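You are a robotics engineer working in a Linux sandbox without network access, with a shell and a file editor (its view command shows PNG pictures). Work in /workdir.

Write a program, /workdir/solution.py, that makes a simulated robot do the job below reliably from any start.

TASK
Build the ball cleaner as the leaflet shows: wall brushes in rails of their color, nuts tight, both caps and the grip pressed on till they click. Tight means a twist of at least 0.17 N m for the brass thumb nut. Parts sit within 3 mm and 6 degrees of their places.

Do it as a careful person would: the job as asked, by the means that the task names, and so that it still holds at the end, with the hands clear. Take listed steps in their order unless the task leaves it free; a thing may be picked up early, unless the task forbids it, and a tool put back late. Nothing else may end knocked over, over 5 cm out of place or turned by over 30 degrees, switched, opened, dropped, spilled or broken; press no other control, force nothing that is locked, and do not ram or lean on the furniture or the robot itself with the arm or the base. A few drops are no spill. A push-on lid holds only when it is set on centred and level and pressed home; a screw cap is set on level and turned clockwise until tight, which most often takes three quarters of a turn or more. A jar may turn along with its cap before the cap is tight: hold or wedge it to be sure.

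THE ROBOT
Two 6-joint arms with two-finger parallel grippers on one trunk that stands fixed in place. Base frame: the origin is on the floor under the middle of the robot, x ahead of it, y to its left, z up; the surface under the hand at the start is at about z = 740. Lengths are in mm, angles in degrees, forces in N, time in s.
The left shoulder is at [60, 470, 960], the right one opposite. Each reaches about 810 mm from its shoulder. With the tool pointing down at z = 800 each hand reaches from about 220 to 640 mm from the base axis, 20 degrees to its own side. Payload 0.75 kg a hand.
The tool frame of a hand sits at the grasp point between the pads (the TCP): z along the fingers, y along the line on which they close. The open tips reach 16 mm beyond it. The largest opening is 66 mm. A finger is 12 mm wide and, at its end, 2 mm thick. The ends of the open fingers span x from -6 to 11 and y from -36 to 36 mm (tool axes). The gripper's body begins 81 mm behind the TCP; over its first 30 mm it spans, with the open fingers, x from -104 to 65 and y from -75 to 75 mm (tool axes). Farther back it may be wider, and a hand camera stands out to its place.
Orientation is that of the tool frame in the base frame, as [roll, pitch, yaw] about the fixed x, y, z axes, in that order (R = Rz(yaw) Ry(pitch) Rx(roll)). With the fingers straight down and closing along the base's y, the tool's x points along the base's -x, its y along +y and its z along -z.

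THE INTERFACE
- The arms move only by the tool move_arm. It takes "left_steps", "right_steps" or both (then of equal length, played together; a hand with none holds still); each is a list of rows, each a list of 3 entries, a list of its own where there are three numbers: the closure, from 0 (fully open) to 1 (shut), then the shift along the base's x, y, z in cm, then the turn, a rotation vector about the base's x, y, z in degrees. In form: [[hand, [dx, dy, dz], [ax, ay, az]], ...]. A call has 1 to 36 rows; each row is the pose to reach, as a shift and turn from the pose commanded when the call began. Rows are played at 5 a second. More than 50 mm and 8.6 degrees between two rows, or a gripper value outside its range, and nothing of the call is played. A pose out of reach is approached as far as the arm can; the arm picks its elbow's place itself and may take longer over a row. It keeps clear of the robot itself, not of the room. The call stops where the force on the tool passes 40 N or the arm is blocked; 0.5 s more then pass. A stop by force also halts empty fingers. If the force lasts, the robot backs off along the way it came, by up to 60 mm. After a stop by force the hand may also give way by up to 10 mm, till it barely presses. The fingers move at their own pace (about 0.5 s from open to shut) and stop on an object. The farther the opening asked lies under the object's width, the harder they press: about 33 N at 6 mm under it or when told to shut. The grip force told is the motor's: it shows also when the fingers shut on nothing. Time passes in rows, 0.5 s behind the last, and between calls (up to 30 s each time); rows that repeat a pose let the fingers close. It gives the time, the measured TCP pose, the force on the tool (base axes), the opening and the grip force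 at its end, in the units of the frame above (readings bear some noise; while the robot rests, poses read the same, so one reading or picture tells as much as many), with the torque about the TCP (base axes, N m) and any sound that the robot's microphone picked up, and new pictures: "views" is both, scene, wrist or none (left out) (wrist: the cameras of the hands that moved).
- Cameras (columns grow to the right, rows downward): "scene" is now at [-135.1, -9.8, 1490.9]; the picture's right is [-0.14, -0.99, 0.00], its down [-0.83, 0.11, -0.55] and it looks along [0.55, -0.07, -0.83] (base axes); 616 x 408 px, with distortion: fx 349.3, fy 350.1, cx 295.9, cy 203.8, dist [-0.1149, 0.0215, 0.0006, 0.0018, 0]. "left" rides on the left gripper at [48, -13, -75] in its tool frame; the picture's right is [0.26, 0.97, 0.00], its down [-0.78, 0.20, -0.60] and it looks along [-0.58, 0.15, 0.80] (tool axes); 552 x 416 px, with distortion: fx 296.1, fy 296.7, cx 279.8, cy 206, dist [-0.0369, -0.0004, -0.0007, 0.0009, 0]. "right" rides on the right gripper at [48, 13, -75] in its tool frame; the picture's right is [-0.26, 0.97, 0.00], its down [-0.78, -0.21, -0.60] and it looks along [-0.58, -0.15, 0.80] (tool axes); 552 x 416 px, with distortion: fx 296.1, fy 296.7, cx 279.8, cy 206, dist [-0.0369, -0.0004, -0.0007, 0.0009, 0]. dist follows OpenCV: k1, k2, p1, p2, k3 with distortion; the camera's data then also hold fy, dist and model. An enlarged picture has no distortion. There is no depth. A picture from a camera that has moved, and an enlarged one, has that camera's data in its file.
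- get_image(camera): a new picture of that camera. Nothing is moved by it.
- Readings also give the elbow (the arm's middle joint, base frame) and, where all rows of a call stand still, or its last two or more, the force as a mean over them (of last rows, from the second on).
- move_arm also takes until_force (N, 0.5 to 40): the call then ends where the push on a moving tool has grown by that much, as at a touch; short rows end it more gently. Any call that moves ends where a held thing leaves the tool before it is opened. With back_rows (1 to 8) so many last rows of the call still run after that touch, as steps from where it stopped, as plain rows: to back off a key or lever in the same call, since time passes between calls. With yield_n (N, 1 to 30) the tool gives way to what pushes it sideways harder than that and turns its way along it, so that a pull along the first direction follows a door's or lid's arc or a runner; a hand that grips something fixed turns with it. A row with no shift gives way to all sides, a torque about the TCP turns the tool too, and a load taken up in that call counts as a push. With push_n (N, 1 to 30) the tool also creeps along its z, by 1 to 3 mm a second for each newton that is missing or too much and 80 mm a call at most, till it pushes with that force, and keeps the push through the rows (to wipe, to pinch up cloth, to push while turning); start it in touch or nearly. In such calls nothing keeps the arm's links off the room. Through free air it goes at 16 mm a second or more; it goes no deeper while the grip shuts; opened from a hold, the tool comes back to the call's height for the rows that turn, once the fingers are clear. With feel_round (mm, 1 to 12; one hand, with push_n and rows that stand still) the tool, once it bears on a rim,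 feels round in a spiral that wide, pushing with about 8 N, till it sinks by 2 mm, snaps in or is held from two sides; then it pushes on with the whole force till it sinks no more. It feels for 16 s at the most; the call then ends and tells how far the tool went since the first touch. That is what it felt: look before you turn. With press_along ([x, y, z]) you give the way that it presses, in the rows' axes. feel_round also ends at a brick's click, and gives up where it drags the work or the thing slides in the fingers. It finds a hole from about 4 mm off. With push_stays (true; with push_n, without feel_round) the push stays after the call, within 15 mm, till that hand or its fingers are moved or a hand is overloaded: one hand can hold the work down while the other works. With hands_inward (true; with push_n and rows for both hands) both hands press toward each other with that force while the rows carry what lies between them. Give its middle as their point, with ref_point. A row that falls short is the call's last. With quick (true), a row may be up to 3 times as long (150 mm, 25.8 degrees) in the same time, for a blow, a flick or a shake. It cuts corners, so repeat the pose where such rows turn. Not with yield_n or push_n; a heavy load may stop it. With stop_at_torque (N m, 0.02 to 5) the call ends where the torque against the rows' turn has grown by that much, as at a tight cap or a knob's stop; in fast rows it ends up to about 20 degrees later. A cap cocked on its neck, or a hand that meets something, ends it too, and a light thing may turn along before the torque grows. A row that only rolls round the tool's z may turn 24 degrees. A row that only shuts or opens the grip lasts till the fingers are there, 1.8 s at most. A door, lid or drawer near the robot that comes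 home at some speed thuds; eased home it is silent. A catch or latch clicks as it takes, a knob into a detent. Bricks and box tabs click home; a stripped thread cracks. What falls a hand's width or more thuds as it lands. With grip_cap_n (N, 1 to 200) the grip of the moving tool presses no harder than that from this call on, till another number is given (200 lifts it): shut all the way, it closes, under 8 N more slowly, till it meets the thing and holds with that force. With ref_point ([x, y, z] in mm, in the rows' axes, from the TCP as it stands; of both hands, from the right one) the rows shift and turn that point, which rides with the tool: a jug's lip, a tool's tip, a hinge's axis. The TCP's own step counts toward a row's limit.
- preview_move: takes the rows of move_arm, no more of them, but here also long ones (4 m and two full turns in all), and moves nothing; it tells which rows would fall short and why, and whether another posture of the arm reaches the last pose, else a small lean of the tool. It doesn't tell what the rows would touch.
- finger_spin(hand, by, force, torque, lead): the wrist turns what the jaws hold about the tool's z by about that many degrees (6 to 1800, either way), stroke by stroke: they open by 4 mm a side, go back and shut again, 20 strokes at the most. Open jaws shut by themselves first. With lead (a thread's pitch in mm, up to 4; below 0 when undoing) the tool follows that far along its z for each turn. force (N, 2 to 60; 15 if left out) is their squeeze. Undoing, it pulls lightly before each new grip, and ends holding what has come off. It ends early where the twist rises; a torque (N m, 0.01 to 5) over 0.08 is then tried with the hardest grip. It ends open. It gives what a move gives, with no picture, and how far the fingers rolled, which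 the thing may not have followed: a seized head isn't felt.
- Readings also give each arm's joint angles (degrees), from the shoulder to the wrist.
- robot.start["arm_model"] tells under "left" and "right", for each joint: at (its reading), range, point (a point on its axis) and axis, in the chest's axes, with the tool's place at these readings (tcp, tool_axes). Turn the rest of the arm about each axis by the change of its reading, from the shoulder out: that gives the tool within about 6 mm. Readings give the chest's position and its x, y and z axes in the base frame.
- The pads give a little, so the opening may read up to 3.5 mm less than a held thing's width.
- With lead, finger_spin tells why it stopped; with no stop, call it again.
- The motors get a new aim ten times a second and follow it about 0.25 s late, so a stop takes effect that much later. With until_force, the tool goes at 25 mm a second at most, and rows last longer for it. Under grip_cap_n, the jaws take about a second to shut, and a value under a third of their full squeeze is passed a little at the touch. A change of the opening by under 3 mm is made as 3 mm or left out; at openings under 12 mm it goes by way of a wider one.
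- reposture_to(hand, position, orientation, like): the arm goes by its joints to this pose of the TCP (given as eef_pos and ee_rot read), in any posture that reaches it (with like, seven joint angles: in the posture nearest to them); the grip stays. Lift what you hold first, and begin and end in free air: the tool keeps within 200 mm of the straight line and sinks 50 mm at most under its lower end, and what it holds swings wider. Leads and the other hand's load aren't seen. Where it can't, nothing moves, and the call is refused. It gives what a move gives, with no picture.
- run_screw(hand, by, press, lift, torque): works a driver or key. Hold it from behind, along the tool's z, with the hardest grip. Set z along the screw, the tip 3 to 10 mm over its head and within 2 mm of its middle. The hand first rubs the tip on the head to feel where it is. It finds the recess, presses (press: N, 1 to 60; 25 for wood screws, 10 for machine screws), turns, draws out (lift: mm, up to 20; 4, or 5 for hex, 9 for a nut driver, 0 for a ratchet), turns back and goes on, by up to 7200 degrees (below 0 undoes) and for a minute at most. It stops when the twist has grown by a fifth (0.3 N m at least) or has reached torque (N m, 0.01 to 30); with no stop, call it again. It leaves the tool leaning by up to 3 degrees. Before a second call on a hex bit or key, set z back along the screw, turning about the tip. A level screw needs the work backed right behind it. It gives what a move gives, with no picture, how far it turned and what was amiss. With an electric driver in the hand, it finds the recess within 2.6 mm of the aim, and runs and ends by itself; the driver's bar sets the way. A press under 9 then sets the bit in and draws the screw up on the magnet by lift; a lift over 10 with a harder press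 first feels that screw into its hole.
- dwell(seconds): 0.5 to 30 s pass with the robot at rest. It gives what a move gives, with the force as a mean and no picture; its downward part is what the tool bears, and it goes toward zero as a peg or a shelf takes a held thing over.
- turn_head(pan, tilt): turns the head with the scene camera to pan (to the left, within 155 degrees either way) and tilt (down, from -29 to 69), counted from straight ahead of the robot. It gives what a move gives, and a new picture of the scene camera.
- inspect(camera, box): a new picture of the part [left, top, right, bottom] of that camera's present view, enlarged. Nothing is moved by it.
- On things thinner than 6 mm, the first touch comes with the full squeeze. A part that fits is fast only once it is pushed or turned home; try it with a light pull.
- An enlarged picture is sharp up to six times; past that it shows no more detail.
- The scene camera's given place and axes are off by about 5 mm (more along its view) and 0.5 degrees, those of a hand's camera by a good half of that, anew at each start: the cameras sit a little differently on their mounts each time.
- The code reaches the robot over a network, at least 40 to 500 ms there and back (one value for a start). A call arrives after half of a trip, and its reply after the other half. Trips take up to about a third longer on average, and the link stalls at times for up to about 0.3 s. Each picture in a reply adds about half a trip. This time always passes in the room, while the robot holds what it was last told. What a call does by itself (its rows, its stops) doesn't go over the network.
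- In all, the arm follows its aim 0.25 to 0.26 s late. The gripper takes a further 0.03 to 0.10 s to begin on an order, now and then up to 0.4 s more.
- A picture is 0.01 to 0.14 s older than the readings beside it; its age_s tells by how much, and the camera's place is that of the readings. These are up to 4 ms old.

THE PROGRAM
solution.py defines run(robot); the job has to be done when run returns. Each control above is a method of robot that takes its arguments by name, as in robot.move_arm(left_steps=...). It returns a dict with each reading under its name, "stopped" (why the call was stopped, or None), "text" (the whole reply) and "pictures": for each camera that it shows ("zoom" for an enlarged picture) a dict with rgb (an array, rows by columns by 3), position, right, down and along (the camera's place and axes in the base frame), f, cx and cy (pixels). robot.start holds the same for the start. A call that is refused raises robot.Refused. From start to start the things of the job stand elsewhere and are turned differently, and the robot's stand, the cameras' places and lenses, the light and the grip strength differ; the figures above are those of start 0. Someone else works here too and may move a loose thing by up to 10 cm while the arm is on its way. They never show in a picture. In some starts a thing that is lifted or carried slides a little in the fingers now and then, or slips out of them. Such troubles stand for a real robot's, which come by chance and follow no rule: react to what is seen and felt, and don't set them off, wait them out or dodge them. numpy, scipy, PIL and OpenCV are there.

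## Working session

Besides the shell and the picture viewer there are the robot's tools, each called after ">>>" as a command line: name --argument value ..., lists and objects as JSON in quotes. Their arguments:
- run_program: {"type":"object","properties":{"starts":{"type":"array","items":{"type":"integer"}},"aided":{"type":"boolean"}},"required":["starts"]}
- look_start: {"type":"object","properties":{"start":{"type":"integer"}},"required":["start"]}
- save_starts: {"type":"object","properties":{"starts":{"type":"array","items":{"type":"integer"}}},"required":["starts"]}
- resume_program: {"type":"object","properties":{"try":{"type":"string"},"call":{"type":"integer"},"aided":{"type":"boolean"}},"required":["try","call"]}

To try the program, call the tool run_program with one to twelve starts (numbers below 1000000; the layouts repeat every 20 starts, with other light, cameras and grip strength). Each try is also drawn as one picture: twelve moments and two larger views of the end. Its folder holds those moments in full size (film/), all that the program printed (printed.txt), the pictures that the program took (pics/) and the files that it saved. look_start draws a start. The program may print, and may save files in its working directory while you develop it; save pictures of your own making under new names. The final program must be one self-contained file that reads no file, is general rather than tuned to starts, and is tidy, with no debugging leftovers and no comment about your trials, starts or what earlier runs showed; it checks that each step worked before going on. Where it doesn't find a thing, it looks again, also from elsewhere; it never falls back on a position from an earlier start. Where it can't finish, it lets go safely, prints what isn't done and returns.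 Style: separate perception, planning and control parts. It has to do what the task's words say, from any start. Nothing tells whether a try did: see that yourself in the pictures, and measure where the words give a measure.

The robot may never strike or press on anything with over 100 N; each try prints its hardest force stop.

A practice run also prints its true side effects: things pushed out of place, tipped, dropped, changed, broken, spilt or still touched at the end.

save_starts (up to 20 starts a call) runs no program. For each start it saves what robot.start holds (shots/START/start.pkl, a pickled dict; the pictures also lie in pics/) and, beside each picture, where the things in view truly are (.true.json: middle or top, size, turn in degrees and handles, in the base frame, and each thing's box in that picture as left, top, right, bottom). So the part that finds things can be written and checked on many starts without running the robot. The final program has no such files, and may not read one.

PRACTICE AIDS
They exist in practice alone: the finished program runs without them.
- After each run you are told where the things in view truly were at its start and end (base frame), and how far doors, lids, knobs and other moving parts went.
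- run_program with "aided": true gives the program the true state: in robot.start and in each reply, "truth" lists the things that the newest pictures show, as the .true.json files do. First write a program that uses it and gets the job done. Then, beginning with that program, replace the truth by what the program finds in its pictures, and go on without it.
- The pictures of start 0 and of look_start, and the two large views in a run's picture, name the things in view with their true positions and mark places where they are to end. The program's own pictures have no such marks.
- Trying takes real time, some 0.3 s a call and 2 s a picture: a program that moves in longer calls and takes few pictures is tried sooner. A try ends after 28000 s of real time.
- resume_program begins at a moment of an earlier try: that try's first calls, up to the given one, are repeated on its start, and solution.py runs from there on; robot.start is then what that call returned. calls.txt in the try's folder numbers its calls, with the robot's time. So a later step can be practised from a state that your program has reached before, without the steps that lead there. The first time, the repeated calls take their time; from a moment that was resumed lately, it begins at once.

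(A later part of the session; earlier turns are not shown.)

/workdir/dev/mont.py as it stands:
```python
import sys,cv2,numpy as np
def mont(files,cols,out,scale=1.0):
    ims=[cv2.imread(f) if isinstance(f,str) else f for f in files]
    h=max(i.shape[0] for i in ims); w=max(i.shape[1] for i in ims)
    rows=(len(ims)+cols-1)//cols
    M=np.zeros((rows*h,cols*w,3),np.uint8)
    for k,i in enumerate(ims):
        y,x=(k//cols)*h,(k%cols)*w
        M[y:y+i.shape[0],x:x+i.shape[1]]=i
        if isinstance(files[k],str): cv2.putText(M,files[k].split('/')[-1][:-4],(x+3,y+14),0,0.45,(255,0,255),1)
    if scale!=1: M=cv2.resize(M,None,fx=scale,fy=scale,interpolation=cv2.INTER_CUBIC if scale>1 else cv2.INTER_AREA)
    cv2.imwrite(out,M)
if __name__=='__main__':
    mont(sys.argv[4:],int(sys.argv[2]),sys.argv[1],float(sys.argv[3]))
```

```bash
cd /workdir && for s in 6 7 8; do echo "=== $s"; awk '/PINCH crank/{f=1} f' runs/015_start$s/say.txt | grep -v 'move \|before lower' | cut -c1-190 | head -95; done
```

```text
=== 6
[190 275.5] ===== PINCH crank right [  0 -16   9] -90 0 at [ 468. -249.  749.]
[193 282.1]   fit right board+ share 0.60 n 348 twist [ 3.7 -4.3 -0.1  0.1  0.3  0.6] 0.1s 
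[193 282.1]   fit right crank share 0.59 n 194 twist [ 0.   0.2 -0.2 -0.1 -0.1 -0.2] 0.1s 
[196 285.0]   fit right board+ share 0.61 n 344 twist [-0.7  1.3  0.8  0.1  0.4 -0.1] 0.1s 
[196 285.0]   fit right crank share 0.58 n 194 twist [ 0.1 -0.1 -0.2 -0.1 -0.1 -0.2] 0.1s 
[198 288.3] grip right 0 -> 21.3 24.6 [1.6 0.4 1.7]
[200 289.8]   fit right crank share 0.61 n 169 twist [-0.5 -0.8 -0.7 -2.3  0.4  1. ] 0.1s 
[200 289.8]   in hand [-0.5 -0.2  0.1 -2.1  0.4  1. ]
[202 293.5]   fit right tub+ share 0.60 n 203 twist [ 1.5  0.3 -0.2  0.1  0.5 -0.1] 0.1s 
[202 293.5]   fit right crank share 0.70 n 168 twist [ 0.5  2.2  3.5  2.2 -0.1 -0.4] 0.1s 
[202 293.5]   fit right rotor share 0.71 n 30 twist [ 0.1  0.4  0.5  0.1  0.2 -0. ] 0.0s 
[204 295.4]   fit right tub+ share 0.66 n 195 twist [-0.2 -0.4  0.2 -0.1  0.3 -0.1] 0.1s 
[204 295.4]   fit right crank share 0.70 n 168 twist [ 0.3  0.4  0.7  0.3  0.1 -0.2] 0.0s 
[204 295.4]   fit right rotor share 0.66 n 28 twist [ 0.1  0.2 -0.1 -0.2  0.3  0.1] 0.0s 
[209 301.8]   LOWERED crank [ 0.7  1.3  0.8  0.4 -0.1 -0.1] F [1.1 1.5 9.3]
[210 303.2] grip right 30.5 -> 30.3 0.0 [0.6 0.6 2. ]
[212 305.1]   fit right tub+ share 0.62 n 212 twist [-0.2 -0.2 -0.5  0.   0.1 -0. ] 0.1s 
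[212 305.1]   fit right crank share 0.64 n 184 twist [-2.4 -1.9 -2.1  3.5  0.1  1.2] 0.1s 
[212 305.1]   RELEASED crank [-2.1 -1.4 -1.5  3.3  0.2  1.2]
[212 305.1]    TRUTH rotor [-0.9 -1.1 40. ] 0.0 {'size': [78.0, 68.0, 88.0], 'tilt': 2, 'foot_top_z': [778.0, 870.0]}
[212 305.1]    TRUTH crank [ -0.3  -3.2 106. ] 0.0 {'size': [83.0, 24.0, 36.0], 'tilt': 7, 'foot_top_z': [841.0, 886.0]}
[212 305.1] CHECKPOINT crank call 212
[212 305.1] ===== PINCH shaft cap right [0 0 9] 200 0 at [ 530. -220.  750.]
[215 311.1]   fit right board+ share 0.74 n 264 twist [-0.5 -0.7  1.2 -0.2  0.1 -0.5] 0.1s 
[215 311.1]   fit right shaft cap share 0.84 n 57 twist [ 0.5  0.1  0.5 -0.1  0.1  0. ] 0.0s 
[217 312.8]   fit right board+ share 0.75 n 250 twist [-0.5 -0.2  0.4 -0.  -0.1 -0. ] 0.1s 
[217 312.8]   fit right shaft cap share 0.84 n 58 twist [ 0.2  0.1  0.4 -0.   0.1  0. ] 0.0s 
[221 317.9] grip right 0 -> 19.5 25.0 [ 5.5  3.3 -0.4]
[223 319.4]   fit right shaft cap share 0.81 n 37 twist [-0.3 -0.1  0.3 -1.1 -1.9 -0. ] 0.1s 
[223 319.4]   in hand [ 0.  -0.   1.9 -0.9 -1.9 -0. ]
[225 323.5]   fit right tub+ share 0.60 n 197 twist [-0.1 -2.8 -0.4 -0.1  0.2  0.1] 0.1s 
[225 323.5]   fit right shaft cap share 0.84 n 36 twist [-0.  -0.  -0.2  0.8 -1.8 -0. ] 0.0s 
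[225 323.5]   fit right crank share 0.56 n 123 twist [ 1.1  0.5  0.7  1.7 -0.1 -0.7] 0.0s 
[225 323.5]   fit right rotor share 0.66 n 77 twist [-0.4  0.2 -0.4  0.5 -0.2 -0.1] 0.0s 
[227 325.4]   fit right tub+ share 0.58 n 147 twist [-0.5 -0.7  0.1 -0.1  0.   0.1] 0.1s 
[227 325.4]   fit right shaft cap share 0.67 n 36 twist [ 0.   0.   0.   0.2 -0.1 -0. ] 0.0s 
[227 325.4]   fit right crank share 0.73 n 124 twist [ 0.2  0.4  0.8  0.8 -0.8  0. ] 0.0s 
[227 325.4]   fit right rotor share 0.87 n 40 twist [ 0.3  0.4  0.5  0.9 -1.2 -0.2] 0.0s 
[230 329.4]   LOWERED shaft cap [-1.3 -0.8  0.9 -0.3  0.6 -0. ] F [-2.7 -5.1  1.9]
[231 329.4]   fit right tub+ share 0.55 n 129 twist [ 0.3  0.  -0.3  0.1 -0.   0.1] 0.1s 
[231 329.4]   fit right shaft cap share 0.72 n 36 twist [ 0.2 -0.1  0.2  0.2 -0.4  0. ] 0.0s 
[231 329.4]   fit right crank share 0.63 n 117 twist [ 1.1 -0.6  1.   0.4  1.   0.8] 0.1s 
[231 329.4]   fit right rotor share 0.82 n 38 twist [-0.5  0.1  0.9 -0.3  0.1 -0.3] 0.0s 
[231 329.4]   seen at [-0.6 -1.6 -0.2  0.5  0.6 -0.6]
[231 329.4]    TRUTH shaft cap [ -1.1  -1.8 122.2] 39.0 {'size': [21.0, 21.0, 16.0], 'tilt': 6, 'foot_top_z': [861.0, 879.0]}
[232 331.1] grip right 28.6 -> 28.5 0.0 [-3.5 -4.2  0.6]
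[234 332.7]   fit right tub+ share 0.61 n 189 twist [-0.2 -0.2 -0.9 -0.1  0.   0.1] 0.1s 
[234 332.7]   fit right shaft cap share 0.85 n 59 twist [ 0.  -0.  -0.3 -0.4 -3.5 -0. ] 0.0s 
[234 332.7]   RELEASED shaft cap [ 0.1 -0.  -0.2 -0.4 -3.3 -0. ]
[234 332.7]    TRUTH rotor [ 0.1 -1.2 40. ] 0.0 {'size': [78.0, 68.0, 88.0], 'tilt': 2, 'foot_top_z': [779.0, 870.0]}
[234 332.7]    TRUTH shaft cap [ -0.2  -2.9 122.2] 39.0 {'size': [21.0, 21.0, 16.0], 'tilt': 2, 'foot_top_z': [861.0, 878.0]}
[234 332.7] ===== PRESS shaft cap right 200 0 touch [299.3 -39.2 894.5]
[236 334.6]   fit right tub+ share 0.56 n 212 twist [-0.3  0.2  0.5  0.1  0.1 -0.1] 0.1s 
[236 334.6]   fit right shaft cap share 0.81 n 54 twist [-0.2 -0.  -0.7  0.3 -0.2 -0. ] 0.0s 
[238 336.4]   fit right tub+ share 0.60 n 186 twist [ 0.1 -0.   0.3  0.1 -0.  -0. ] 0.1s 
[238 336.4]   fit right shaft cap share 0.84 n 45 twist [ 0.3  0.1  1.1  0.3 -0.   0. ] 0.0s 
[242 341.8]    >> move_arm None || heard: snap
[242 341.8]   strain [299.6 -38.5 892.6] F [ 0.9  3.6 13. ] T [-0.03  0.    0.03] w 0.0 clicks 1
[243 343.4]   strain [299.1 -38.9 892.8] F [-1.  -0.4  0.1] T [-0.02  0.11  0.  ] w 0.0 clicks 1
[244 344.9] CHECKPOINT shaft cap call 244
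[244 344.9] ===== PINCH grip right [ 0  0 22] 200 0 at [ 472. -392.  750.]
[246 349.2]   fit right board+ share 0.76 n 199 twist [ 2.2 -1.9 -1.6  0.2  0.3 -0. ] 0.1s 
[246 349.2]   fit right grip share 0.75 n 90 twist [ 0.1 -0.3 -0.3 -0.2  0.  -0. ] 0.0s 
[248 350.9]   fit right board+ share 0.68 n 194 twist [-0.5  0.5  0.4  0.2  0.1 -0. ] 0.1s 
[248 350.9]   fit right grip share 0.72 n 93 twist [ 0.2 -0.1  0.5 -0.2  0.2 -0. ] 0.0s 
[250 354.2] grip right 0 -> 20.7 25.6 [0.3 0.5 4.9]
[252 355.6]   fit right grip share 0.79 n 62 twist [-0.1 -0.3  2.3 -0.5  1.4 -0.1] 0.1s 
[252 355.6]   in hand [ 0.3 -0.   2.2 -0.5  1.4  0.2]
[254 360.0]   fit right tub+ share 0.53 n 236 twist [-1.1 -1.1 -0.1  0.1 -0.1 -0.3] 0.1s 
[254 360.0]   fit right grip share 0.82 n 63 twist [ 0.2  0.1  0.3  0.2 -0.3 -0. ] 0.0s 
[254 360.0]   fit right crank share 0.56 n 100 twist [ 0.5 -0.3 -0.1  1.7  4.6 -0.5] 0.0s 
[256 361.8]   fit right tub+ share 0.51 n 234 twist [-0.4  0.6 -0.2  0.2 -0.   0.3] 0.1s 
[256 361.8]   fit right grip share 0.78 n 63 twist [ 0.1  0.   0.2  0.1  0.  -0. ] 0.0s 
[256 361.8]   fit right crank share 0.64 n 52 twist [ 0.6  2.5  0.5 -2.2 -6.1  0.3] 0.0s 
[258 364.8]   LOWERED grip [-0.8  1.8 23.6  0.2  0.3 -0.1] F [ 1.6 -0.4  6.4]
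[260 367.0]   LOWERED grip [-0.4  1.  23.3  0.1  0.4 -0.1] F [ 0.3 -1.6  8.2]
[262 369.3]    >> move_arm None || heard: pop
[262 369.3]   LOWERED grip [ 0.1  2.2 20.6  0.4  0.3  0. ] F [ 0.4 -1.5  4.8]
[263 370.5]    >> move_arm None || heard: snap
[264 370.5]   fit right tub+ share 0.49 n 229 twist [-0.5 -1.3 -1.   0.  -0.1  0.2] 0.1s 
[264 370.5]   fit right grip share 0.78 n 64 twist [ 1.   0.3  0.4  0.4 -1.5 -0. ] 0.0s 
[264 370.5]   fit right crank share 0.74 n 56 twist [ 1.2  1.9 -0.1  5.5 -7.2 -3. ] 0.0s 
[266 373.8]    >> move_arm None || heard: pop
[267 375.3]   LOWERED grip [-2.8  0.3 19.3 -0.1  0.8 -0.4] F [ 0.  -4.7 12. ]
[269 377.8]   LOWERED grip [-1.3 -3.7 15.6 -0.2  0.4  0.5] F [-1.2 -0.5  9.2]
[271 380.3]   LOWERED grip [-0.8 -1.8 14.5 -0.   0.3  0. ] F [-2.2 -3.3 12.3]
[273 381.6]   fit right tub+ share 0.52 n 233 twist [ 0.8 -0.3 -0.6  0.1 -0.   0.4] 0.1s 
[273 381.6]   fit right grip share 0.81 n 67 twist [  5.7   2.3   1.8   4.6 -11.3   0. ] 0.0s 
[273 381.6]   fit right crank share 0.53 n 75 twist [ 0.5 -1.2 -0.6  7.5 -9.4 -6.2] 0.0s 
[277 388.0]    >> move_arm None || heard: snap
[277 388.0]   LOWERED grip [-2.6  0.1  6.6 -0.3  0.6  0.1] F [-6.5 -9.9 15.6]
[278 388.0]   fit right tub+ share 0.45 n 205 twist [ 1.7 -0.6 -1.4 -0.2 -0.3  0.2] 0.1s 
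[278 388.0]   fit right grip share 0.64 n 73 twist [ 3.9  0.4  2.9  0.3 -5.5  1.6] 0.0s 
[278 388.0]   fit right crank share 0.74 n 47 twist [  0.5   0.4   0.7   1.3 -15.1  -0.7] 0.0s 
[278 388.0]   seen at [ -2.9   3.2  11.   -9.  -17.3   2.5]
=== 7
[161 265.0] ===== PINCH crank right [  0 -16   9] -90 0 at [ 476. -250.  748.]
[164 272.3]   fit right board+ share 0.60 n 348 twist [ 4.6 -4.1  0.6  0.4  0.2  0.8] 0.1s 
[164 272.3]   fit right crank share 0.62 n 193 twist [ 0.   0.1 -0.2 -0.2  0.1 -0.4] 0.1s 
[167 275.5]   fit right board+ share 0.59 n 344 twist [ 0.   0.6  0.7 -0.1  0.3  0. ] 0.1s 
[167 275.5]   fit right crank share 0.58 n 194 twist [ 0.2 -0.2 -0.2 -0.1 -0.  -0.3] 0.1s 
[169 279.1] grip right 0 -> 21.3 25.8 [-0.8 -0.2  4.1]
[171 280.7]   fit right crank share 0.65 n 167 twist [ 0.3  0.9  1.5 -0.3 -0.1 -0.3] 0.1s 
[171 280.7]   in hand [ 0.2  1.   1.1 -0.2 -0.1 -0.3]
[173 284.6]   fit right tub+ share 0.68 n 159 twist [ 1.2  1.1 -0.  -0.   0.8 -0.8] 0.1s 
[173 284.6]   fit right crank share 0.73 n 168 twist [-0.1  0.4  1.   0.7  0.1 -0. ] 0.1s 
[173 284.6]   fit right rotor share 0.84 n 54 twist [-0.7  0.5  0.1 -0.1 -0.9  0. ] 0.0s 
[175 286.7]   fit right tub+ share 0.63 n 157 twist [0.7 1.3 2.1 0.1 0.3 0. ] 0.1s 
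[175 286.7]   fit right crank share 0.73 n 167 twist [ 0.   0.1  0.2  0.1  0.1 -0.1] 0.0s 
[175 286.7]   fit right rotor share 0.70 n 33 twist [ 0.1  0.4  0.4  0.1  0.2 -0.1] 0.0s 
[178 291.1]   LOWERED crank [ 1.4  2.3 10.5  0.1 -0.3  0.1] F [ 1.7  2.7 10.5]
[181 295.0]   LOWERED crank [ 1.3  1.   1.   0.  -0.3  0.1] F [0.5 1.  3.2]
[182 296.6] grip right 30.5 -> 30.4 0.1 [0.2 0.5 1.1]
[184 298.5]   fit right tub+ share 0.64 n 196 twist [-0.5 -1.4 -1.5 -0.2  0.3 -0.2] 0.1s 
[184 298.5]   fit right crank share 0.65 n 176 twist [-0.3 -1.5 -1.   5.3  1.1  0.9] 0.1s 
[184 298.5]   RELEASED crank [-0.3 -1.1 -0.7  5.   1.   0.9]
[184 298.5]    TRUTH rotor [ 0.1 -1.2 40. ] 0.0 {'size': [78.0, 68.0, 88.0], 'tilt': 2, 'foot_top_z': [779.0, 870.0]}
[184 298.5]    TRUTH crank [  0.8  -2.2 107. ] 0.0 {'size': [83.0, 24.0, 36.0], 'tilt': 7, 'foot_top_z': [841.0, 886.0]}
[184 298.5] CHECKPOINT crank call 184
[184 298.5] ===== PINCH shaft cap right [0 0 9] 200 0 at [ 538. -220.  749.]
[187 304.8]   fit right board+ share 0.76 n 255 twist [-1.  -0.4  1.5 -0.1  0.3 -0.4] 0.1s 
[187 304.8]   fit right shaft cap share 0.90 n 58 twist [ 0.8  0.1  1.5 -0.   0.1  0. ] 0.0s 
[189 306.8]   fit right board+ share 0.77 n 243 twist [ 0.4  0.6 -0.8  0.  -0.2 -0.1] 0.1s 
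[189 306.8]   fit right shaft cap share 0.89 n 58 twist [0.6 0.1 1.2 0.  0.1 0. ] 0.0s 
[191 310.3] grip right 0 -> 19.4 25.7 [-2.1 -0.5  3.2]
[193 311.9]   fit right shaft cap share 0.87 n 42 twist [-0.   0.   0.9  0.3  2.   0. ] 0.1s 
[193 311.9]   in hand [-0.8 -0.2  2.1  0.2  2.1  0.1]
[195 316.3]   fit right tub+ share 0.66 n 144 twist [ 0.4 -1.   0.6 -0.   0.2  0. ] 0.1s 
[195 316.3]   fit right shaft cap share 0.84 n 36 twist [ 0.   0.  -0.5  1.7 -4.8 -0. ] 0.0s 
[195 316.3]   fit right crank share 0.70 n 135 twist [ 0.7  0.4  0.4  0.9 -0.  -0.4] 0.0s 
[195 316.3]   fit right rotor share 0.77 n 71 twist [-0.1  0.2 -0.3  0.4 -0.  -0.1] 0.0s 
[197 318.4]   fit right tub+ share 0.60 n 125 twist [-1.4 -0.6 -0.6 -0.2  0.2  0.2] 0.1s 
[197 318.4]   fit right shaft cap share 0.78 n 36 twist [-0.  -0.  -0.2  0.4 -0.7 -0. ] 0.0s 
[197 318.4]   fit right crank share 0.74 n 109 twist [ 0.1  0.4  0.7  0.5 -0.2 -0.1] 0.0s 
[197 318.4]   fit right rotor share 0.84 n 41 twist [-0.2  0.2  0.2  0.1 -0.1  0.2] 0.0s 
[199 321.4]   LOWERED shaft cap [-0.6  0.9  3.7 -0.   0.2 -0.1] F [1.  0.5 1.7]
[201 323.9]   LOWERED shaft cap [-0.7  0.2  1.5 -0.1  0.5 -0.1] F [0.4 1.1 3.2]
[202 323.9]   fit right tub+ share 0.49 n 109 twist [ 0.2 -1.3  0.1 -0.2  0.2 -0.1] 0.1s 
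[202 323.9]   fit right shaft cap share 0.80 n 36 twist [-0.2 -0.1 -0.3  0.1 -0.1 -0. ] 0.0s 
[202 323.9]   fit right crank share 0.80 n 102 twist [ 0.2  2.3 -0.3 -1.6 -0.6 -0.1] 0.0s 
[202 323.9]   fit right rotor share 0.87 n 37 twist [ 0.3  0.6  0.4 -0.1 -0.2 -0. ] 0.0s 
[202 323.9]   seen at [-0.6 -0.3  1.  -0.2  0.4 -0.1]
[202 323.9]    TRUTH shaft cap [  0.    0.1 122.2] 40.0 {'size': [21.0, 21.0, 16.0], 'tilt': 5, 'foot_top_z': [861.0, 879.0]}
[203 326.1] grip right 28.6 -> 28.4 0.1 [-0.1  0.3  2.8]
[205 327.8]   fit right tub+ share 0.63 n 130 twist [-0.5  0.7 -0.4  0.   0.1  0. ] 0.1s 
[205 327.8]   fit right shaft cap share 0.81 n 59 twist [ 1.   1.3  1.  -1.  -3.4 -0. ] 0.0s 
[205 327.8]   RELEASED shaft cap [ 0.8  1.1  0.6 -1.  -3.3  0. ]
[205 327.8]    TRUTH rotor [ 0.1 -1.2 40. ] 0.0 {'size': [78.0, 68.0, 88.0], 'tilt': 2, 'foot_top_z': [779.0, 870.0]}
[205 327.8]    TRUTH shaft cap [  0.9  -1.9 122.2] 40.0 {'size': [21.0, 21.0, 16.0], 'tilt': 2, 'foot_top_z': [861.0, 878.0]}
[205 327.8] ===== PRESS shaft cap right 200 0 touch [296.  -38.7 894.3]
[207 329.9]   fit right tub+ share 0.68 n 152 twist [-0.3 -0.   0.4  0.   0.1 -0.1] 0.1s 
[207 329.9]   fit right shaft cap share 0.82 n 51 twist [-0.   0.2  0.1  0.1 -0.2 -0. ] 0.0s 
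[210 333.1]   fit right tub+ share 0.61 n 130 twist [ 0.1  0.1  0.   0.   0.1 -0. ] 0.1s 
[210 333.1]   fit right shaft cap share 0.79 n 41 twist [ 0.6  0.   1.7 -0.  -0.1  0. ] 0.0s 
[215 340.1]   strain [296.7 -39.7 892.1] F [-0.5 -2.9  8.3] T [ 0.09 -0.01  0.03] w 0.0 clicks 0
[216 341.9]    >> move_arm None || heard: snap
[216 341.9]   strain [296.6 -37.  891. ] F [-0.2  0.9 18.9] T [ 0.08 -0.14  0.01] w 0.0 clicks 1
[217 343.6]   strain [296.1 -37.  891.1] F [-1.6 -2.6 -0.9] T [ 0.08 -0.01  0.01] w 0.0 clicks 1
[218 345.1] CHECKPOINT shaft cap call 218
[218 345.1] ===== PINCH grip right [ 0  0 22] 200 0 at [ 478. -392.  749.]
[220 349.5]   fit right board+ share 0.82 n 161 twist [ 1.2 -0.6  0.4 -0.   0.3 -0. ] 0.1s 
[220 349.5]   fit right grip share 0.81 n 81 twist [ 0.1 -0.   0.1 -0.1  0.1 -0. ] 0.0s 
[222 351.4]   fit right board+ share 0.74 n 178 twist [-0.4 -0.  -0.3  0.   0.1  0.1] 0.1s 
[222 351.4]   fit right grip share 0.75 n 91 twist [ 0.1 -0.1  0.2 -0.2  0.2 -0. ] 0.0s 
[224 355.0] grip right 0 -> 20.9 25.8 [0.2 0.5 5.9]
[226 356.5]   fit right grip share 0.84 n 58 twist [ 0.4 -0.3  1.7 -0.7  0.7 -0.1] 0.1s 
[226 356.5]   in hand [-0.  -0.4  1.9 -0.7  0.8  0.2]
[228 361.0]   fit right tub+ share 0.64 n 187 twist [-1.8 -1.5 -0.9  0.1  0.1  0.3] 0.1s 
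[228 361.0]   fit right grip share 0.80 n 58 twist [ 0.1  0.   0.3  0.1  0.1 -0. ] 0.0s 
[228 361.0]   fit right crank share 0.69 n 108 twist [-0.2 -0.8  0.1  0.4  0.1 -0.2] 0.0s 
[230 363.1]   fit right tub+ share 0.62 n 205 twist [-0.   0.2  0.1  0.   0.   0. ] 0.1s 
[230 363.1]   fit right grip share 0.83 n 58 twist [ 0.1  0.   0.1  0.1 -0.1 -0. ] 0.0s 
[230 363.1]   fit right crank share 0.73 n 54 twist [-0.  -0.7  0.4 -0.   0.2 -0. ] 0.0s 
[235 370.2]   LOWERED grip [ 0.2  0.9  4.   0.  -0.2 -0. ] F [1.6 2.2 0.9]
[236 370.2]   fit right tub+ share 0.59 n 192 twist [ 0.1  0.3 -0.4  0.  -0.1  0.1] 0.1s 
[236 370.2]   fit right grip share 0.81 n 59 twist [ 0.   0.1  0.   0.1 -0.  -0. ] 0.0s 
[236 370.2]   fit right crank share 0.58 n 13 twist [ 0.4  0.3  0.  -0.  -0.   0.2] 0.0s 
[236 370.2]   seen at [ 0.7  0.9  4.3  0.1 -0.3 -0.2]
[237 372.2] grip right 29.6 -> 29.7 0.1 [2.2 2.4 0.7]
[239 374.2]   fit right tub+ share 0.54 n 222 twist [-0.8  0.4 -0.8 -0.1  0.2 -0. ] 0.1s 
[239 374.2]   fit right grip share 0.82 n 82 twist [ 0.8  1.1  3.7  0.4  0.1 -0. ] 0.0s 
[239 374.2]   RELEASED grip [ 0.5  0.9  3.1  0.3  0.1 -0. ]
[239 374.2]    TRUTH rotor [ 0.1 -1.2 41. ] 0.0 {'size': [78.0, 68.0, 88.0], 'tilt': 3, 'foot_top_z': [778.0, 871.0]}
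[239 374.2] ===== PRESS grip right 200 0 touch [ 300.  -107.   913.4]
[241 376.0]   fit right tub+ share 0.64 n 186 twist [-0.5 -0.4  0.1  0.  -0.  -0.1] 0.1s 
[241 376.0]   fit right grip share 0.76 n 78 twist [ 0.3  0.2  0.4  0.1 -0.1 -0. ] 0.0s 
[244 379.2]   fit right tub+ share 0.66 n 194 twist [ 0.5  0.5  0.4  0.2 -0.1 -0. ] 0.1s 
[244 379.2]   fit right grip share 0.73 n 73 twist [ 0.   0.1 -0.2  0.   0.1 -0. ] 0.0s 
[247 383.8]    >> move_arm None || heard: pop
[247 383.8]   strain [ 299.2 -112.4  904.8] F [ 0.9 -0.5  8.4] T [-0.09  0.01  0.  ] w 0.0 clicks 0
[248 385.5]    >> move_arm None || heard: snap
=== 8
[268 371.2] ===== PINCH crank right [  0 -16   9] -90 0 at [ 466. -247.  747.]
[271 377.9]   fit right board+ share 0.67 n 353 twist [ 4.6  0.6 -3.6  0.4 -0.3  1. ] 0.1s 
[271 377.9]   fit right crank share 0.67 n 199 twist [ 0.  -0.2 -0.6 -0.1  0.  -0.2] 0.1s 
[275 382.2]   fit right board+ share 0.63 n 346 twist [ 0.2  0.9 -0.1 -0.   0.2  0.3] 0.1s 
[275 382.2]   fit right crank share 0.59 n 195 twist [-0.1 -0.4 -0.3 -0.   0.   0. ] 0.1s 
[277 385.6] grip right 0 -> 21.3 32.8 [0.7 0.9 6.9]
[279 387.1]   fit right crank share 0.70 n 155 twist [ 0.3  1.4  1.   0.  -0.2 -0.3] 0.1s 
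[279 387.1]   in hand [ 0.3  0.3  0.5 -0.  -0.2 -0.3]
[281 391.0]   fit right tub+ share 0.66 n 162 twist [ 1.3  0.6  2.2  0.5  0.5 -0.4] 0.1s 
[281 391.0]   fit right crank share 0.76 n 154 twist [-0.1  0.4  0.9  0.6  0.3 -0.1] 0.1s 
[281 391.0]   fit right rotor share 0.79 n 63 twist [-0.1  0.7 -0.3 -0.  -0.6 -0.2] 0.0s 
[283 392.8]   fit right tub+ share 0.66 n 162 twist [-0.2  0.1  0.4  0.1  0.2  0. ] 0.1s 
[283 392.8]   fit right crank share 0.77 n 154 twist [ 0.   0.1  0.2  0.1  0.1 -0.1] 0.0s 
[283 392.8]   fit right rotor share 0.70 n 27 twist [ 0.   0.3  0.1 -0.1  0.1 -0.1] 0.0s 
[288 399.6]   LOWERED crank [ 0.6  1.9  0.9  0.3 -0.1  0.1] F [0.3 1.3 8.5]
[289 400.9] grip right 30.5 -> 30.2 0.0 [0.7 0.1 2.6]
[291 402.8]   fit right tub+ share 0.65 n 195 twist [ 0.6 -0.2  0.5  0.3  0.3  0.1] 0.1s 
[291 402.8]   fit right crank share 0.69 n 177 twist [-1.2 -2.8 -2.5  2.9  0.6  0.7] 0.1s 
[291 402.8]   RELEASED crank [-1.  -2.1 -1.6  2.7  0.6  0.7]
[291 402.8]    TRUTH rotor [-0.  -1.9 40. ] -1.0 {'size': [78.0, 68.0, 88.0], 'tilt': 3, 'foot_top_z': [778.0, 870.0]}
[291 402.8]    TRUTH crank [  1.   -4.3 106. ] -1.0 {'size': [83.0, 24.0, 36.0], 'tilt': 7, 'foot_top_z': [840.0, 886.0]}
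[291 402.8] CHECKPOINT crank call 291
[291 402.8] ===== PINCH shaft cap right [0 0 9] 200 0 at [ 530. -219.  747.]
[294 408.9]   fit right board+ share 0.69 n 259 twist [ 2.3  1.4 -2.   0.2 -0.3  0.2] 0.1s 
[294 408.9]   fit right shaft cap share 0.90 n 58 twist [ 0.9  0.1  1.  -0.   0.1  0.1] 0.0s 
[296 411.0]   fit right board+ share 0.78 n 239 twist [ 0.2 -0.4 -0.3 -0.1  0.1  0. ] 0.1s 
[296 411.0]   fit right shaft cap share 0.89 n 59 twist [ 0.9 -0.   1.   0.   0.2  0. ] 0.0s 
[298 414.2] grip right 0 -> 19.2 33.1 [2.8 1.4 5.3]
[300 415.7]   fit right shaft cap share 0.88 n 38 twist [-0.  -0.   0.3  0.1  2.1  0. ] 0.1s 
[300 415.7]   in hand [-0.8 -0.2  1.7 -0.   2.3  0. ]
[302 420.0]   fit right tub+ share 0.65 n 143 twist [-0.6  1.3  2.   0.5  0.3  0.1] 0.1s 
[302 420.0]   fit right shaft cap share 0.85 n 32 twist [-0.   0.1 -0.6  1.9 -4.9 -0. ] 0.0s 
[302 420.0]   fit right crank share 0.63 n 144 twist [ 1.6  0.4  2.2  2.9  0.1 -1. ] 0.1s 
[302 420.0]   fit right rotor share 0.74 n 72 twist [-0.   0.7 -0.3  0.6 -0.1 -0.3] 0.0s 
[304 421.8]   fit right tub+ share 0.70 n 117 twist [-1.1  0.2 -0.2  0.   0.2  0.1] 0.1s 
[304 421.8]   fit right shaft cap share 0.83 n 32 twist [-0.2 -0.  -0.4  0.4 -0.6 -0. ] 0.0s 
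[304 421.8]   fit right crank share 0.77 n 122 twist [ 0.4  0.8  0.6  0.6 -0.3 -0. ] 0.1s 
[304 421.8]   fit right rotor share 0.82 n 43 twist [-0.   0.4  0.2  0.1 -0.2  0. ] 0.0s 
[306 424.8]   LOWERED shaft cap [-2.6 -2.3  8.1 -0.5  1.   0. ] F [0.9 1.1 6.5]
[308 427.1]   LOWERED shaft cap [-3.2 -1.7  8.2 -0.4  0.9 -0.1] F [0.1 0.6 6.2]
[310 429.5]   LOWERED shaft cap [-2.1 -1.2  8.3 -0.4  0.7  0. ] F [0.6 1.  6.1]
[312 430.8]   fit right tub+ share 0.70 n 142 twist [-0.9 -0.3 -0.2 -0.1  0.2  0.3] 0.1s 
[312 430.8]   fit right shaft cap share 0.87 n 32 twist [ 0.1  0.  -0.1  0.2 -0.9 -0. ] 0.0s 
[312 430.8]   fit right crank share 0.73 n 129 twist [ 0.6  0.7  0.1  0.2 -0.1 -0.2] 0.1s 
[312 430.8]   fit right rotor share 0.83 n 49 twist [ 0.   0.2  0.4  0.1 -0.   0. ] 0.0s 
[314 433.7]   LOWERED shaft cap [-1.  -0.9  8.1 -0.3  0.7 -0.1] F [1.3 2.6 5.1]
[316 436.1]   LOWERED shaft cap [-1.2 -0.2  8.3 -0.3  0.3 -0. ] F [-2.2 -1.3  2.7]
[318 438.5]   LOWERED shaft cap [-1.  -1.4  8.2 -0.2  0.3  0.3] F [-0.9  0.1  4.9]
[320 439.8]   fit right tub+ share 0.72 n 140 twist [-0.4 -0.3  0.2 -0.   0.   0.2] 0.1s 
[320 439.8]   fit right shaft cap share 0.82 n 33 twist [-0.  -0.  -0.1  0.1 -0.2  0. ] 0.0s 
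[320 439.8]   fit right crank share 0.72 n 125 twist [ 0.3  0.5  0.1 -0.1 -0.1 -0. ] 0.0s 
[320 439.8]   fit right rotor share 0.80 n 53 twist [-0.3  0.   0.7  0.1  0.2  0. ] 0.0s 
[322 442.7]   LOWERED shaft cap [ 0.4  0.5  7.5 -0.1  0.3 -0. ] F [-0.1  1.3  2.8]
[324 445.1]   LOWERED shaft cap [-1.3 -0.9  7.6 -0.1  0.2  0.2] F [-0.1 -1.4  3.9]
[326 447.5]   LOWERED shaft cap [ 0.4 -0.7  5.5 -0.1 -0.   0. ] F [0.  0.8 1.9]
[326 447.5] MISHAP the shaft cap does not go in
[339 461.8]   fit right tub+ share 0.70 n 151 twist [-0.4  0.  -0.2  0.   0.1  0.1] 0.1s 
[339 461.8]   fit right shaft cap share 0.83 n 33 twist [ 0.1 -0.   0.1  0.  -0.   0. ] 0.0s 
[339 461.8]   fit right crank share 0.72 n 128 twist [ 0.3  0.4 -0.3 -0.  -0.1  0. ] 0.0s 
[339 461.8]   fit right rotor share 0.82 n 56 twist [ 0.1  0.2 -0.1  0.3  0.  -0.1] 0.0s 
[339 461.8]   seen at [-0.9 -1.  15.  -0.1  0.2  0.1]
[339 461.8]    TRUTH shaft cap [ -0.1  -0.8 135.2] 40.0 {'size': [21.0, 21.0, 16.0], 'tilt': 6, 'foot_top_z': [874.0, 893.0]}
[340 463.8] grip right 28.6 -> 29.4 0.1 [-0.1 -0.9  1.7]
[342 465.5]   fit right tub+ share 0.70 n 170 twist [ 0.1 -1.1 -0.2 -0.1  0.1 -0.2] 0.1s 
[342 465.5]   fit right shaft cap share 0.41 n 58 twist [ 4.5  1.2 -2.1 -1.7  0.7 -0. ] 0.0s REJECTED
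[342 465.5] MISHAP the shaft cap is not where it was
[342 465.5]   RELEASED shaft cap [0. 0. 0. 0. 0. 0.]
[342 465.5]    TRUTH rotor [-0.  -1.9 40. ] -1.0 {'size': [78.0, 68.0, 88.0], 'tilt': 2, 'foot_top_z': [779.0, 870.0]}
[342 465.5]    TRUTH shaft cap [-3.4 24.7 91.2] 85.0 {'size': [21.0, 21.0, 16.0], 'tilt': 90, 'foot_top_z': [827.0, 851.0]}
[345 471.7]   fit scene tub+ share 0.60 n 373 twist [-0.4  1.8  0.8  0.2 -0.1 -0.2] 0.1s 
[345 471.7]   fit scene shaft cap share 0.39 n 60 twist [ 1.5 -0.7  1.2  1.8  2.1 -0. ] 0.0s REJECTED
[346 471.7]   fit scene board+ share 0.68 n 700 twist [ 0.3 -0.6 -1.1 -0.1 -0.  -0. ] 0.1s 
[346 471.7]   fit scene red wall brush share 0.86 n 116 twist [ 1.1  0.3 -1.1  0.  -0.   0.2] 0.0s 
[346 471.7]   fit scene blue wall brush share 0.77 n 117 twist [ 1.   0.3 -0.7  0.1 -0.   0.2] 0.0s 
[346 471.7]   fit scene red wall brush share 0.73 n 117 twist [ 2.   0.5 -2.1  0.1 -0.  -0.2] 0.0s 
[346 471.7]   fit scene blue wall brush share 0.74 n 116 twist [-0.   0.   0.1  0.1 -0.   0.1] 0.0s 
[347 471.7]   fit scene board+ share 0.77 n 700 twist [-1.3  2.   0.5 -0.  -0.   0.1] 0.2s 
[347 471.7]   fit scene port cap share 0.92 n 117 twist [ 0.1 -0.   0.4 -0.  -0.1 -0. ] 0.0s 
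[347 471.7]   fit scene grip share 0.81 n 104 twist [-3.5  2.2 -3.8  0.1 -0.1  0. ] 0.0s 
[347 471.7]   fit scene nut share 0.82 n 73 twist [-2.1  0.4 -2.3 -0.   0.  -0. ] 0.0s 
[347 471.7]   fit scene nut share 0.77 n 75 twist [-1.1  0.1 -1.1  0.   0.   0. ] 0.0s 
[347 471.7]   fit scene nut share 0.74 n 76 twist [-1.4  0.2 -1.3  0.   0.   0. ] 0.0s 
[353 471.7] SURVEY 2s missing ['shaft cap'] board [567. 300. 738.] 1; board [ 568. -282.  739.] -180; tub [297. -48. 740.] 6; red wall brush [464. 185. 746.] 1; blue wall brush [674. 186. 74
[355 477.2]   fit scene tub+ share 0.63 n 384 twist [ 0.4 -0.3  1.4  0.2 -0.1 -0. ] 0.1s 
[356 477.2]   fit scene board+ share 0.73 n 700 twist [ 0.3 -0.2 -0.9 -0.   0.1 -0.1] 0.1s 
[356 477.2]   fit scene red wall brush share 0.79 n 116 twist [ 1.4  0.3 -1.5 -0.   0.   0. ] 0.0s 
[356 477.2]   fit scene blue wall brush share 0.82 n 114 twist [ 1.4  0.3 -1.3  0.  -0.   0. ] 0.0s 
[356 477.2]   fit scene red wall brush share 0.76 n 116 twist [ 1.6  0.3 -1.6  0.1 -0.  -0.2] 0.0s 
[356 477.2]   fit scene blue wall brush share 0.78 n 116 twist [ 1.   0.2 -0.9  0.1  0.  -0.1] 0.0s 
[357 477.2]   fit scene board+ share 0.80 n 700 twist [-0.1  0.  -0.1 -0.  -0.  -0. ] 0.1s 
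[357 477.2]   fit scene port cap share 0.92 n 117 twist [ 0.  -0.   0.2 -0.  -0.1  0. ] 0.0s 
[357 477.2]   fit scene grip share 0.83 n 105 twist [-3.4  2.2 -3.9  0.   0.   0. ] 0.0s 
[357 477.2]   fit scene nut share 0.85 n 75 twist [-1.4  0.3 -1.5  0.   0.  -0. ] 0.0s 
[357 477.2]   fit scene nut share 0.78 n 75 twist [-2.4  0.5 -2.4  0.   0.   0. ] 0.0s 
[357 477.2]   fit scene nut share 0.75 n 76 twist [-2.5  0.5 -2.3  0.   0.   0. ] 0.0s 
```

```bash
cd /workdir && awk '/PRESS grip/{f=1} f' runs/015_start7/say.txt | cut -c1-230 | head -42; echo; awk '/^\[277 /{f=1} f' runs/015_start6/say.txt | grep -v 'fit scene' | cut -c1-200 | head -24; python3 dev/mont.py /tmp/m.jpg 3 0.5 runs/015_start6/o_{254,264,273,278}_right.jpg runs/015_start7/o_{239,244}_right.jpg; ls runs/015_start7/o_2[45]* runs/015_start6/o_28*
```

```text
[239 374.2] ===== PRESS grip right 200 0 touch [ 300.  -107.   913.4]
[240 376.0] move r by [ 1.5 -1.3 15.8] off [ 0.8 -0.1  0. ] Fz -0.5 w 0.0
[241 376.0]   fit right tub+ share 0.64 n 186 twist [-0.5 -0.4  0.1  0.  -0.  -0.1] 0.1s 
[241 376.0]   fit right grip share 0.76 n 78 twist [ 0.3  0.2  0.4  0.1 -0.1 -0. ] 0.0s 
[242 378.1] move r by [ -1.   -0.3 -24.8] off [1.6 0.  1.7] Fz 2.9 w 0.0
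[243 379.2] move r by [-1.5 -0.  -1.7] off [1.  0.2 0.5] Fz 0.8 w 0.0
[244 379.2]   fit right tub+ share 0.66 n 194 twist [ 0.5  0.5  0.4  0.2 -0.1 -0. ] 0.1s 
[244 379.2]   fit right grip share 0.73 n 73 twist [ 0.   0.1 -0.2  0.   0.1 -0. ] 0.0s 
[245 380.8] move r by [-0.9 -0.1 -1.7] off [ 0.6 -0.   1.2] Fz 1.7 w 0.0
[246 382.1] move r by [-0.6  0.  -7.2] off [ 1.1 -0.2  1.2] Fz 4.1 w 0.0 C
[247 383.8]    >> move_arm None || heard: pop
[247 383.8]   strain [ 299.2 -112.4  904.8] F [ 0.9 -0.5  8.4] T [-0.09  0.01  0.  ] w 0.0 clicks 0
[248 385.5]    >> move_arm None || heard: snap
[248 385.5]   strain [ 303.1 -115.8  898.7] F [ 1.7 -3.9 18.3] T [-0.09 -0.04 -0.01] w 0.0 clicks 1
[249 387.2]   strain [ 306.7 -116.1  898.1] F [ 1.  -6.4 30.9] T [-0.01 -0.03  0.02] w 0.0 clicks 1
[250 388.9]   strain [ 309.1 -116.4  898. ] F [ 3.5 -5.  37.3] T [ 0.01 -0.05 -0.01] w 0.0 clicks 1
[251 390.9]    >> move_arm stopped in row 5 (right hand): the force on the tool passed its limit at 40 N (the readings are from after the stop); the commanded pose is now the measured one || stopped in row 5 (right hand): the forc
[251 390.9]   strain [ 311.3 -116.5  900. ] F [1.5 0.4 5.7] T [0.01 0.03 0.07] w 0.0 clicks 1
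[252 392.6]   strain [ 312.4 -114.2  904. ] F [-0.9 -0.4 -0.6] T [-0.01 -0.04 -0.02] w 0.0 clicks 1
[253 394.1] move r by [ 0.  0. 25.] off [1.7 3.7 7.3] Fz -3.3 w 0.0
[253 394.1] ===== PRESS grip right 200 0 touch [ 299.8 -107.3  913.3]
[254 395.4] move r by [-14.3   3.2   7.4] off [ 1.5 -1.   0.7] Fz -4.3 w 0.0
[255 395.4]   fit right tub+ share 0.65 n 176 twist [ 0.4 -0.3 -0.6  0.2 -0.2  0.2] 0.1s 
[255 395.4]   fit right grip share 0.80 n 86 twist [-2.8  3.5 -3.  -6.7 -1.4  0.1] 0.0s 
[256 397.5] move r by [  8.7  -3.6 -29.6] off [0.1 2.3 4. ] Fz 3.3 w 0.0
[257 398.7] move r by [-0.1 -2.3 -3.8] off [0.2 0.7 0.9] Fz 2.5 w 0.0
[258 398.7]   fit right tub+ share 0.59 n 197 twist [-0.5  0.4 -0.   0.1 -0.1 -0. ] 0.1s 
[258 398.7]   fit right grip share 0.75 n 70 twist [-0.7  0.3 -1.3 -0.3 -0.   0. ] 0.0s 
[259 400.3] move r by [-0.  -0.4 -3.3] off [-0.2  0.3  0.2] Fz 2.6 w 0.0
[260 401.6] move r by [ 0.2 -0.3 -6.2] off [1.  0.4 0.6] Fz 4.4 w 0.0 C
[261 403.3]   strain [ 310.6 -116.1  900.5] F [2.9 0.7 9. ] T [0.06 0.03 0.08] w 0.0 clicks 1
[262 405.0]   strain [ 312.6 -117.3  898.1] F [-0.3 -1.7 21.6] T [-0.02 -0.03  0.02] w 0.0 clicks 1
[263 406.8]   strain [ 314.6 -117.3  897.5] F [ 2.2 -2.8 31.2] T [ 0.03  0.03 -0.01] w 0.2 clicks 1
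[264 408.5]   strain [ 316.  -117.2  897.4] F [ 1.7 -2.4 36.1] T [ 0.05 -0.04 -0.08] w 0.4 clicks 1
[265 410.4]    >> move_arm stopped in row 5 (right hand): the force on the tool passed its limit at 40 N (the readings are from after the stop); the commanded pose is now the measured one || stopped in row 5 (right hand): the forc
[265 410.4]   strain [ 315.6 -116.   899.7] F [0.2 1.4 3.9] T [ 0.03 -0.03  0.07] w 0.4 clicks 1
[266 412.1]   strain [ 316.  -114.5  902.2] F [-0.1 -0.7  0. ] T [ 0.08 -0.06 -0.08] w 0.2 clicks 1
[267 413.7] move r by [ 0.  0. 25.] off [2.  1.7 3.2] Fz -4.0 w 0.0
[267 413.7] ===== PRESS shaft cap right 60 0 touch [293.6 -40.2 893. ]
[268 415.4] move r by [-24.4  72.6  -7.1] off [-1.5 -1.9 -0.4] Fz -0.2 w 0.0
[269 415.4]   fit right tub+ share 0.59 n 154 twist [-0.2 -0.3  1.  -0.3  0.2 -0.2] 0.1s 
[269 415.4]   fit right shaft cap share 0.37 n 50 twist [ 1.5 -1.3 -4.9  0.2  1.5 -0.1] 0.0s REJECTED

[277 388.0]    >> move_arm None || heard: snap
[277 388.0] move r by [ 1.3 -0.5 -5.3] off [1.2 0.9 3.7] Fz 15.6 w 20.4 C
[277 388.0]   LOWERED grip [-2.6  0.1  6.6 -0.3  0.6  0.1] F [-6.5 -9.9 15.6]
[278 388.0]   fit right tub+ share 0.45 n 205 twist [ 1.7 -0.6 -1.4 -0.2 -0.3  0.2] 0.1s 
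[278 388.0]   fit right grip share 0.64 n 73 twist [ 3.9  0.4  2.9  0.3 -5.5  1.6] 0.0s 
[278 388.0]   fit right crank share 0.74 n 47 twist [  0.5   0.4   0.7   1.3 -15.1  -0.7] 0.0s 
[278 388.0]   seen at [ -2.9   3.2  11.   -9.  -17.3   2.5]
[279 389.9] grip right 29.6 -> 29.4 0.1 [-0.3  0.7  1.4]
[280 391.5] move r by [ 0.1  0.  43. ] off [-0.9 -5.  -9.1] Fz -3.9 w 29.4
[281 391.5]   fit right tub+ share 0.45 n 251 twist [ 0.2  0.2 -0.7  0.1 -0.2  0.3] 0.1s 
[281 391.5]   fit right grip share 0.11 n 87 twist [-1.2 -0.3 -3.1  0.3  5.1  0.2] 0.0s REJECTED
[281 391.5] MISHAP the grip is not where it was
[281 391.5]   RELEASED grip [0. 0. 0. 0. 0. 0.]
[281 391.5]    TRUTH rotor [-1.  -1.9 41. ] -10.0 {'size': [78.0, 68.0, 88.0], 'tilt': 3, 'foot_top_z': [778.0, 871.0]}
[282 396.2] move r by [  59.9 -420.7   74.7] off [-0.3 -1.9  0.3] Fz -2.9 w 29.4
[292 397.3] SURVEY 2s missing ['grip'] board [569. 301. 741.] 0; board [ 571. -281.  741.] -180; tub [296. -39. 741.] 5; red wall brush [466. 185. 749.] 2; blue wall brush [677. 186. 750.] 3; red wall
[302 402.0] SURVEY 2s missing ['grip'] board [570. 301. 741.] 0; board [ 571. -281.  741.] -180; tub [296. -39. 741.] 4; red wall brush [467. 185. 749.] 2; blue wall brush [677. 186. 750.] 3; red wall
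[312 406.7] SURVEY 2s missing ['grip'] board [570. 301. 741.] 0; board [ 572. -281.  741.] -180; tub [296. -39. 742.] 4; red wall brush [467. 185. 750.] 2; blue wall brush [678. 187. 750.] 3; red wall
[322 411.4] SURVEY 2s missing ['grip'] board [570. 301. 741.] 0; board [ 572. -281.  741.] -180; tub [296. -39. 742.] 5; red wall brush [467. 185. 749.] 2; blue wall brush [678. 187. 750.] 3; red wall
[322 411.4] HALT the grip is nowhere to be seen
[323 411.4]    TRUTH tub [295.  -37.1 740. ] 4.0 {'size': [190.0, 194.0, 103.0], 'tilt': 0, 'foot_top_z': [740.0, 843.0]}
[323 411.4]    TRUTH floor brush [ 0.   0.1 16. ] -38.0 {'size': [94.0, 94.0, 24.0], 'tilt': 0, 'foot_top_z': [756.0, 780.0]}
[323 411.4]    TRUTH rotor [-1.  -1.9 41. ] -10.0 {'size': [78.0, 68.0, 88.0], 'tilt': 3, 'foot_top_z': [778.0, 871.0]}
[323 411.4]    TRUTH seal ring [ 1.2 -0.6 77.5] 0.0 {'size': [188.0, 178.0, 5.0], 'tilt': 0, 'foot_top_z': [818.0, 823.0]}
runs/015_start6/o_281_right.jpg
runs/015_start6/o_284_scene.jpg
runs/015_start6/o_285_scene.jpg
runs/015_start6/o_286_scene.jpg
runs/015_start7/o_241_right.jpg
runs/015_start7/o_244_right.jpg
runs/015_start7/o_255_right.jpg
runs/015_start7/o_258_right.jpg
```

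View /tmp/m.jpg

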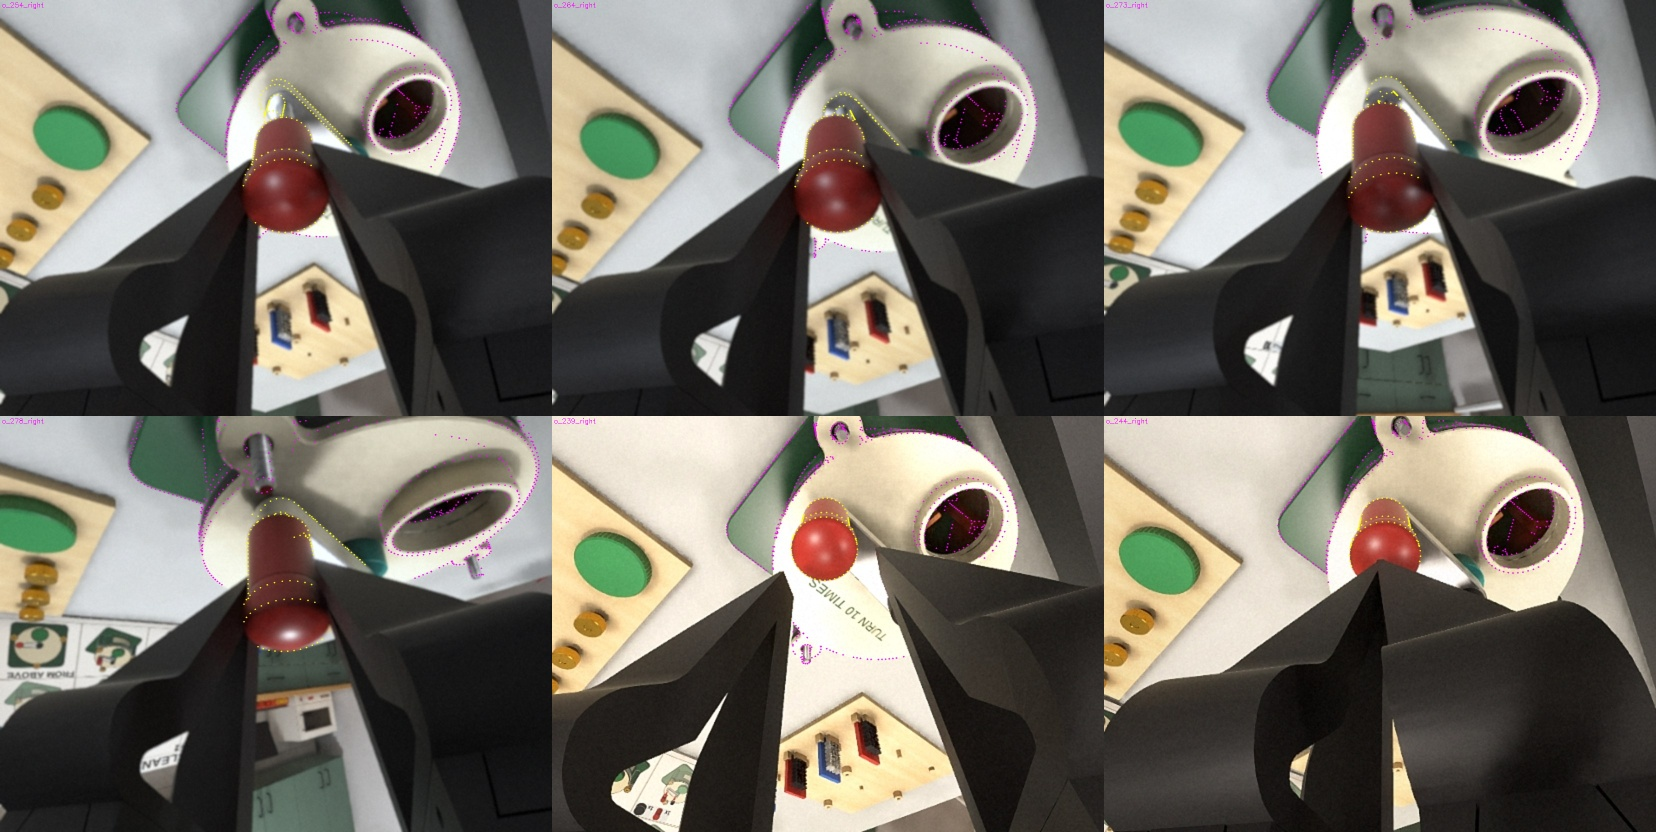

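```bash
cd /workdir && ls pics | head -20; ls /tmp/*leaf* /tmp/*.png /tmp/*.jpg 2>/dev/null | head -40; ls runs | tr '\n' ' ' | cut -c1-1500; ls runs/001_start0/pics | grep png | head -60 | tr '\n' ' '
```

```text
/tmp/a.png
/tmp/b.png
/tmp/c.png
/tmp/k7.png
/tmp/m.jpg
/tmp/m.png
/tmp/m1.jpg
/tmp/ov0.png
/tmp/ov1.png
/tmp/ov2.png
/tmp/ov3.png
/tmp/ov4.png
/tmp/ov5.png
/tmp/p.png
/tmp/t0.png
/tmp/t11.png
/tmp/t5.png
002_start0 003_start0 004_start0 005_start0 006_start0 006_start1 007_start0 007_start1 007_start2 007_start3 007_start4 007_start5 007_start6 007_start7 008_start0 008_start2 009_start0 009_start2 010_start0 010_start1 010_start2 010_start3 010_start4 010_start5 010_start6 010_start7 011_start0 011_start1 011_start2 011_start3 011_start4 011_start5 012_start0 013_start4 014_start0 014_start1 014_start2 014_start3 014_start4 014_start5 015_start0 015_start1 015_start10 015_start11 015_start2 015_start3 015_start4 015_start5 015_start6 015_start7 015_start8 015_start9 ls: cannot access 'runs/001_start0/pics': No such file or directory
```

```bash
cd /workdir && ls runs/002_start0/pics | grep png | tr '\n' ' '; python3 dev/mont.py /tmp/m.jpg 6 0.4 $(ls runs/002_start0/pics/*.png | head -36)
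```

```text
000_left.png 000_right.png 000_scene.png 001_scene.png 002_zoom.png 003_zoom.png 004_zoom.png 005_zoom.png 006_zoom.png 
```

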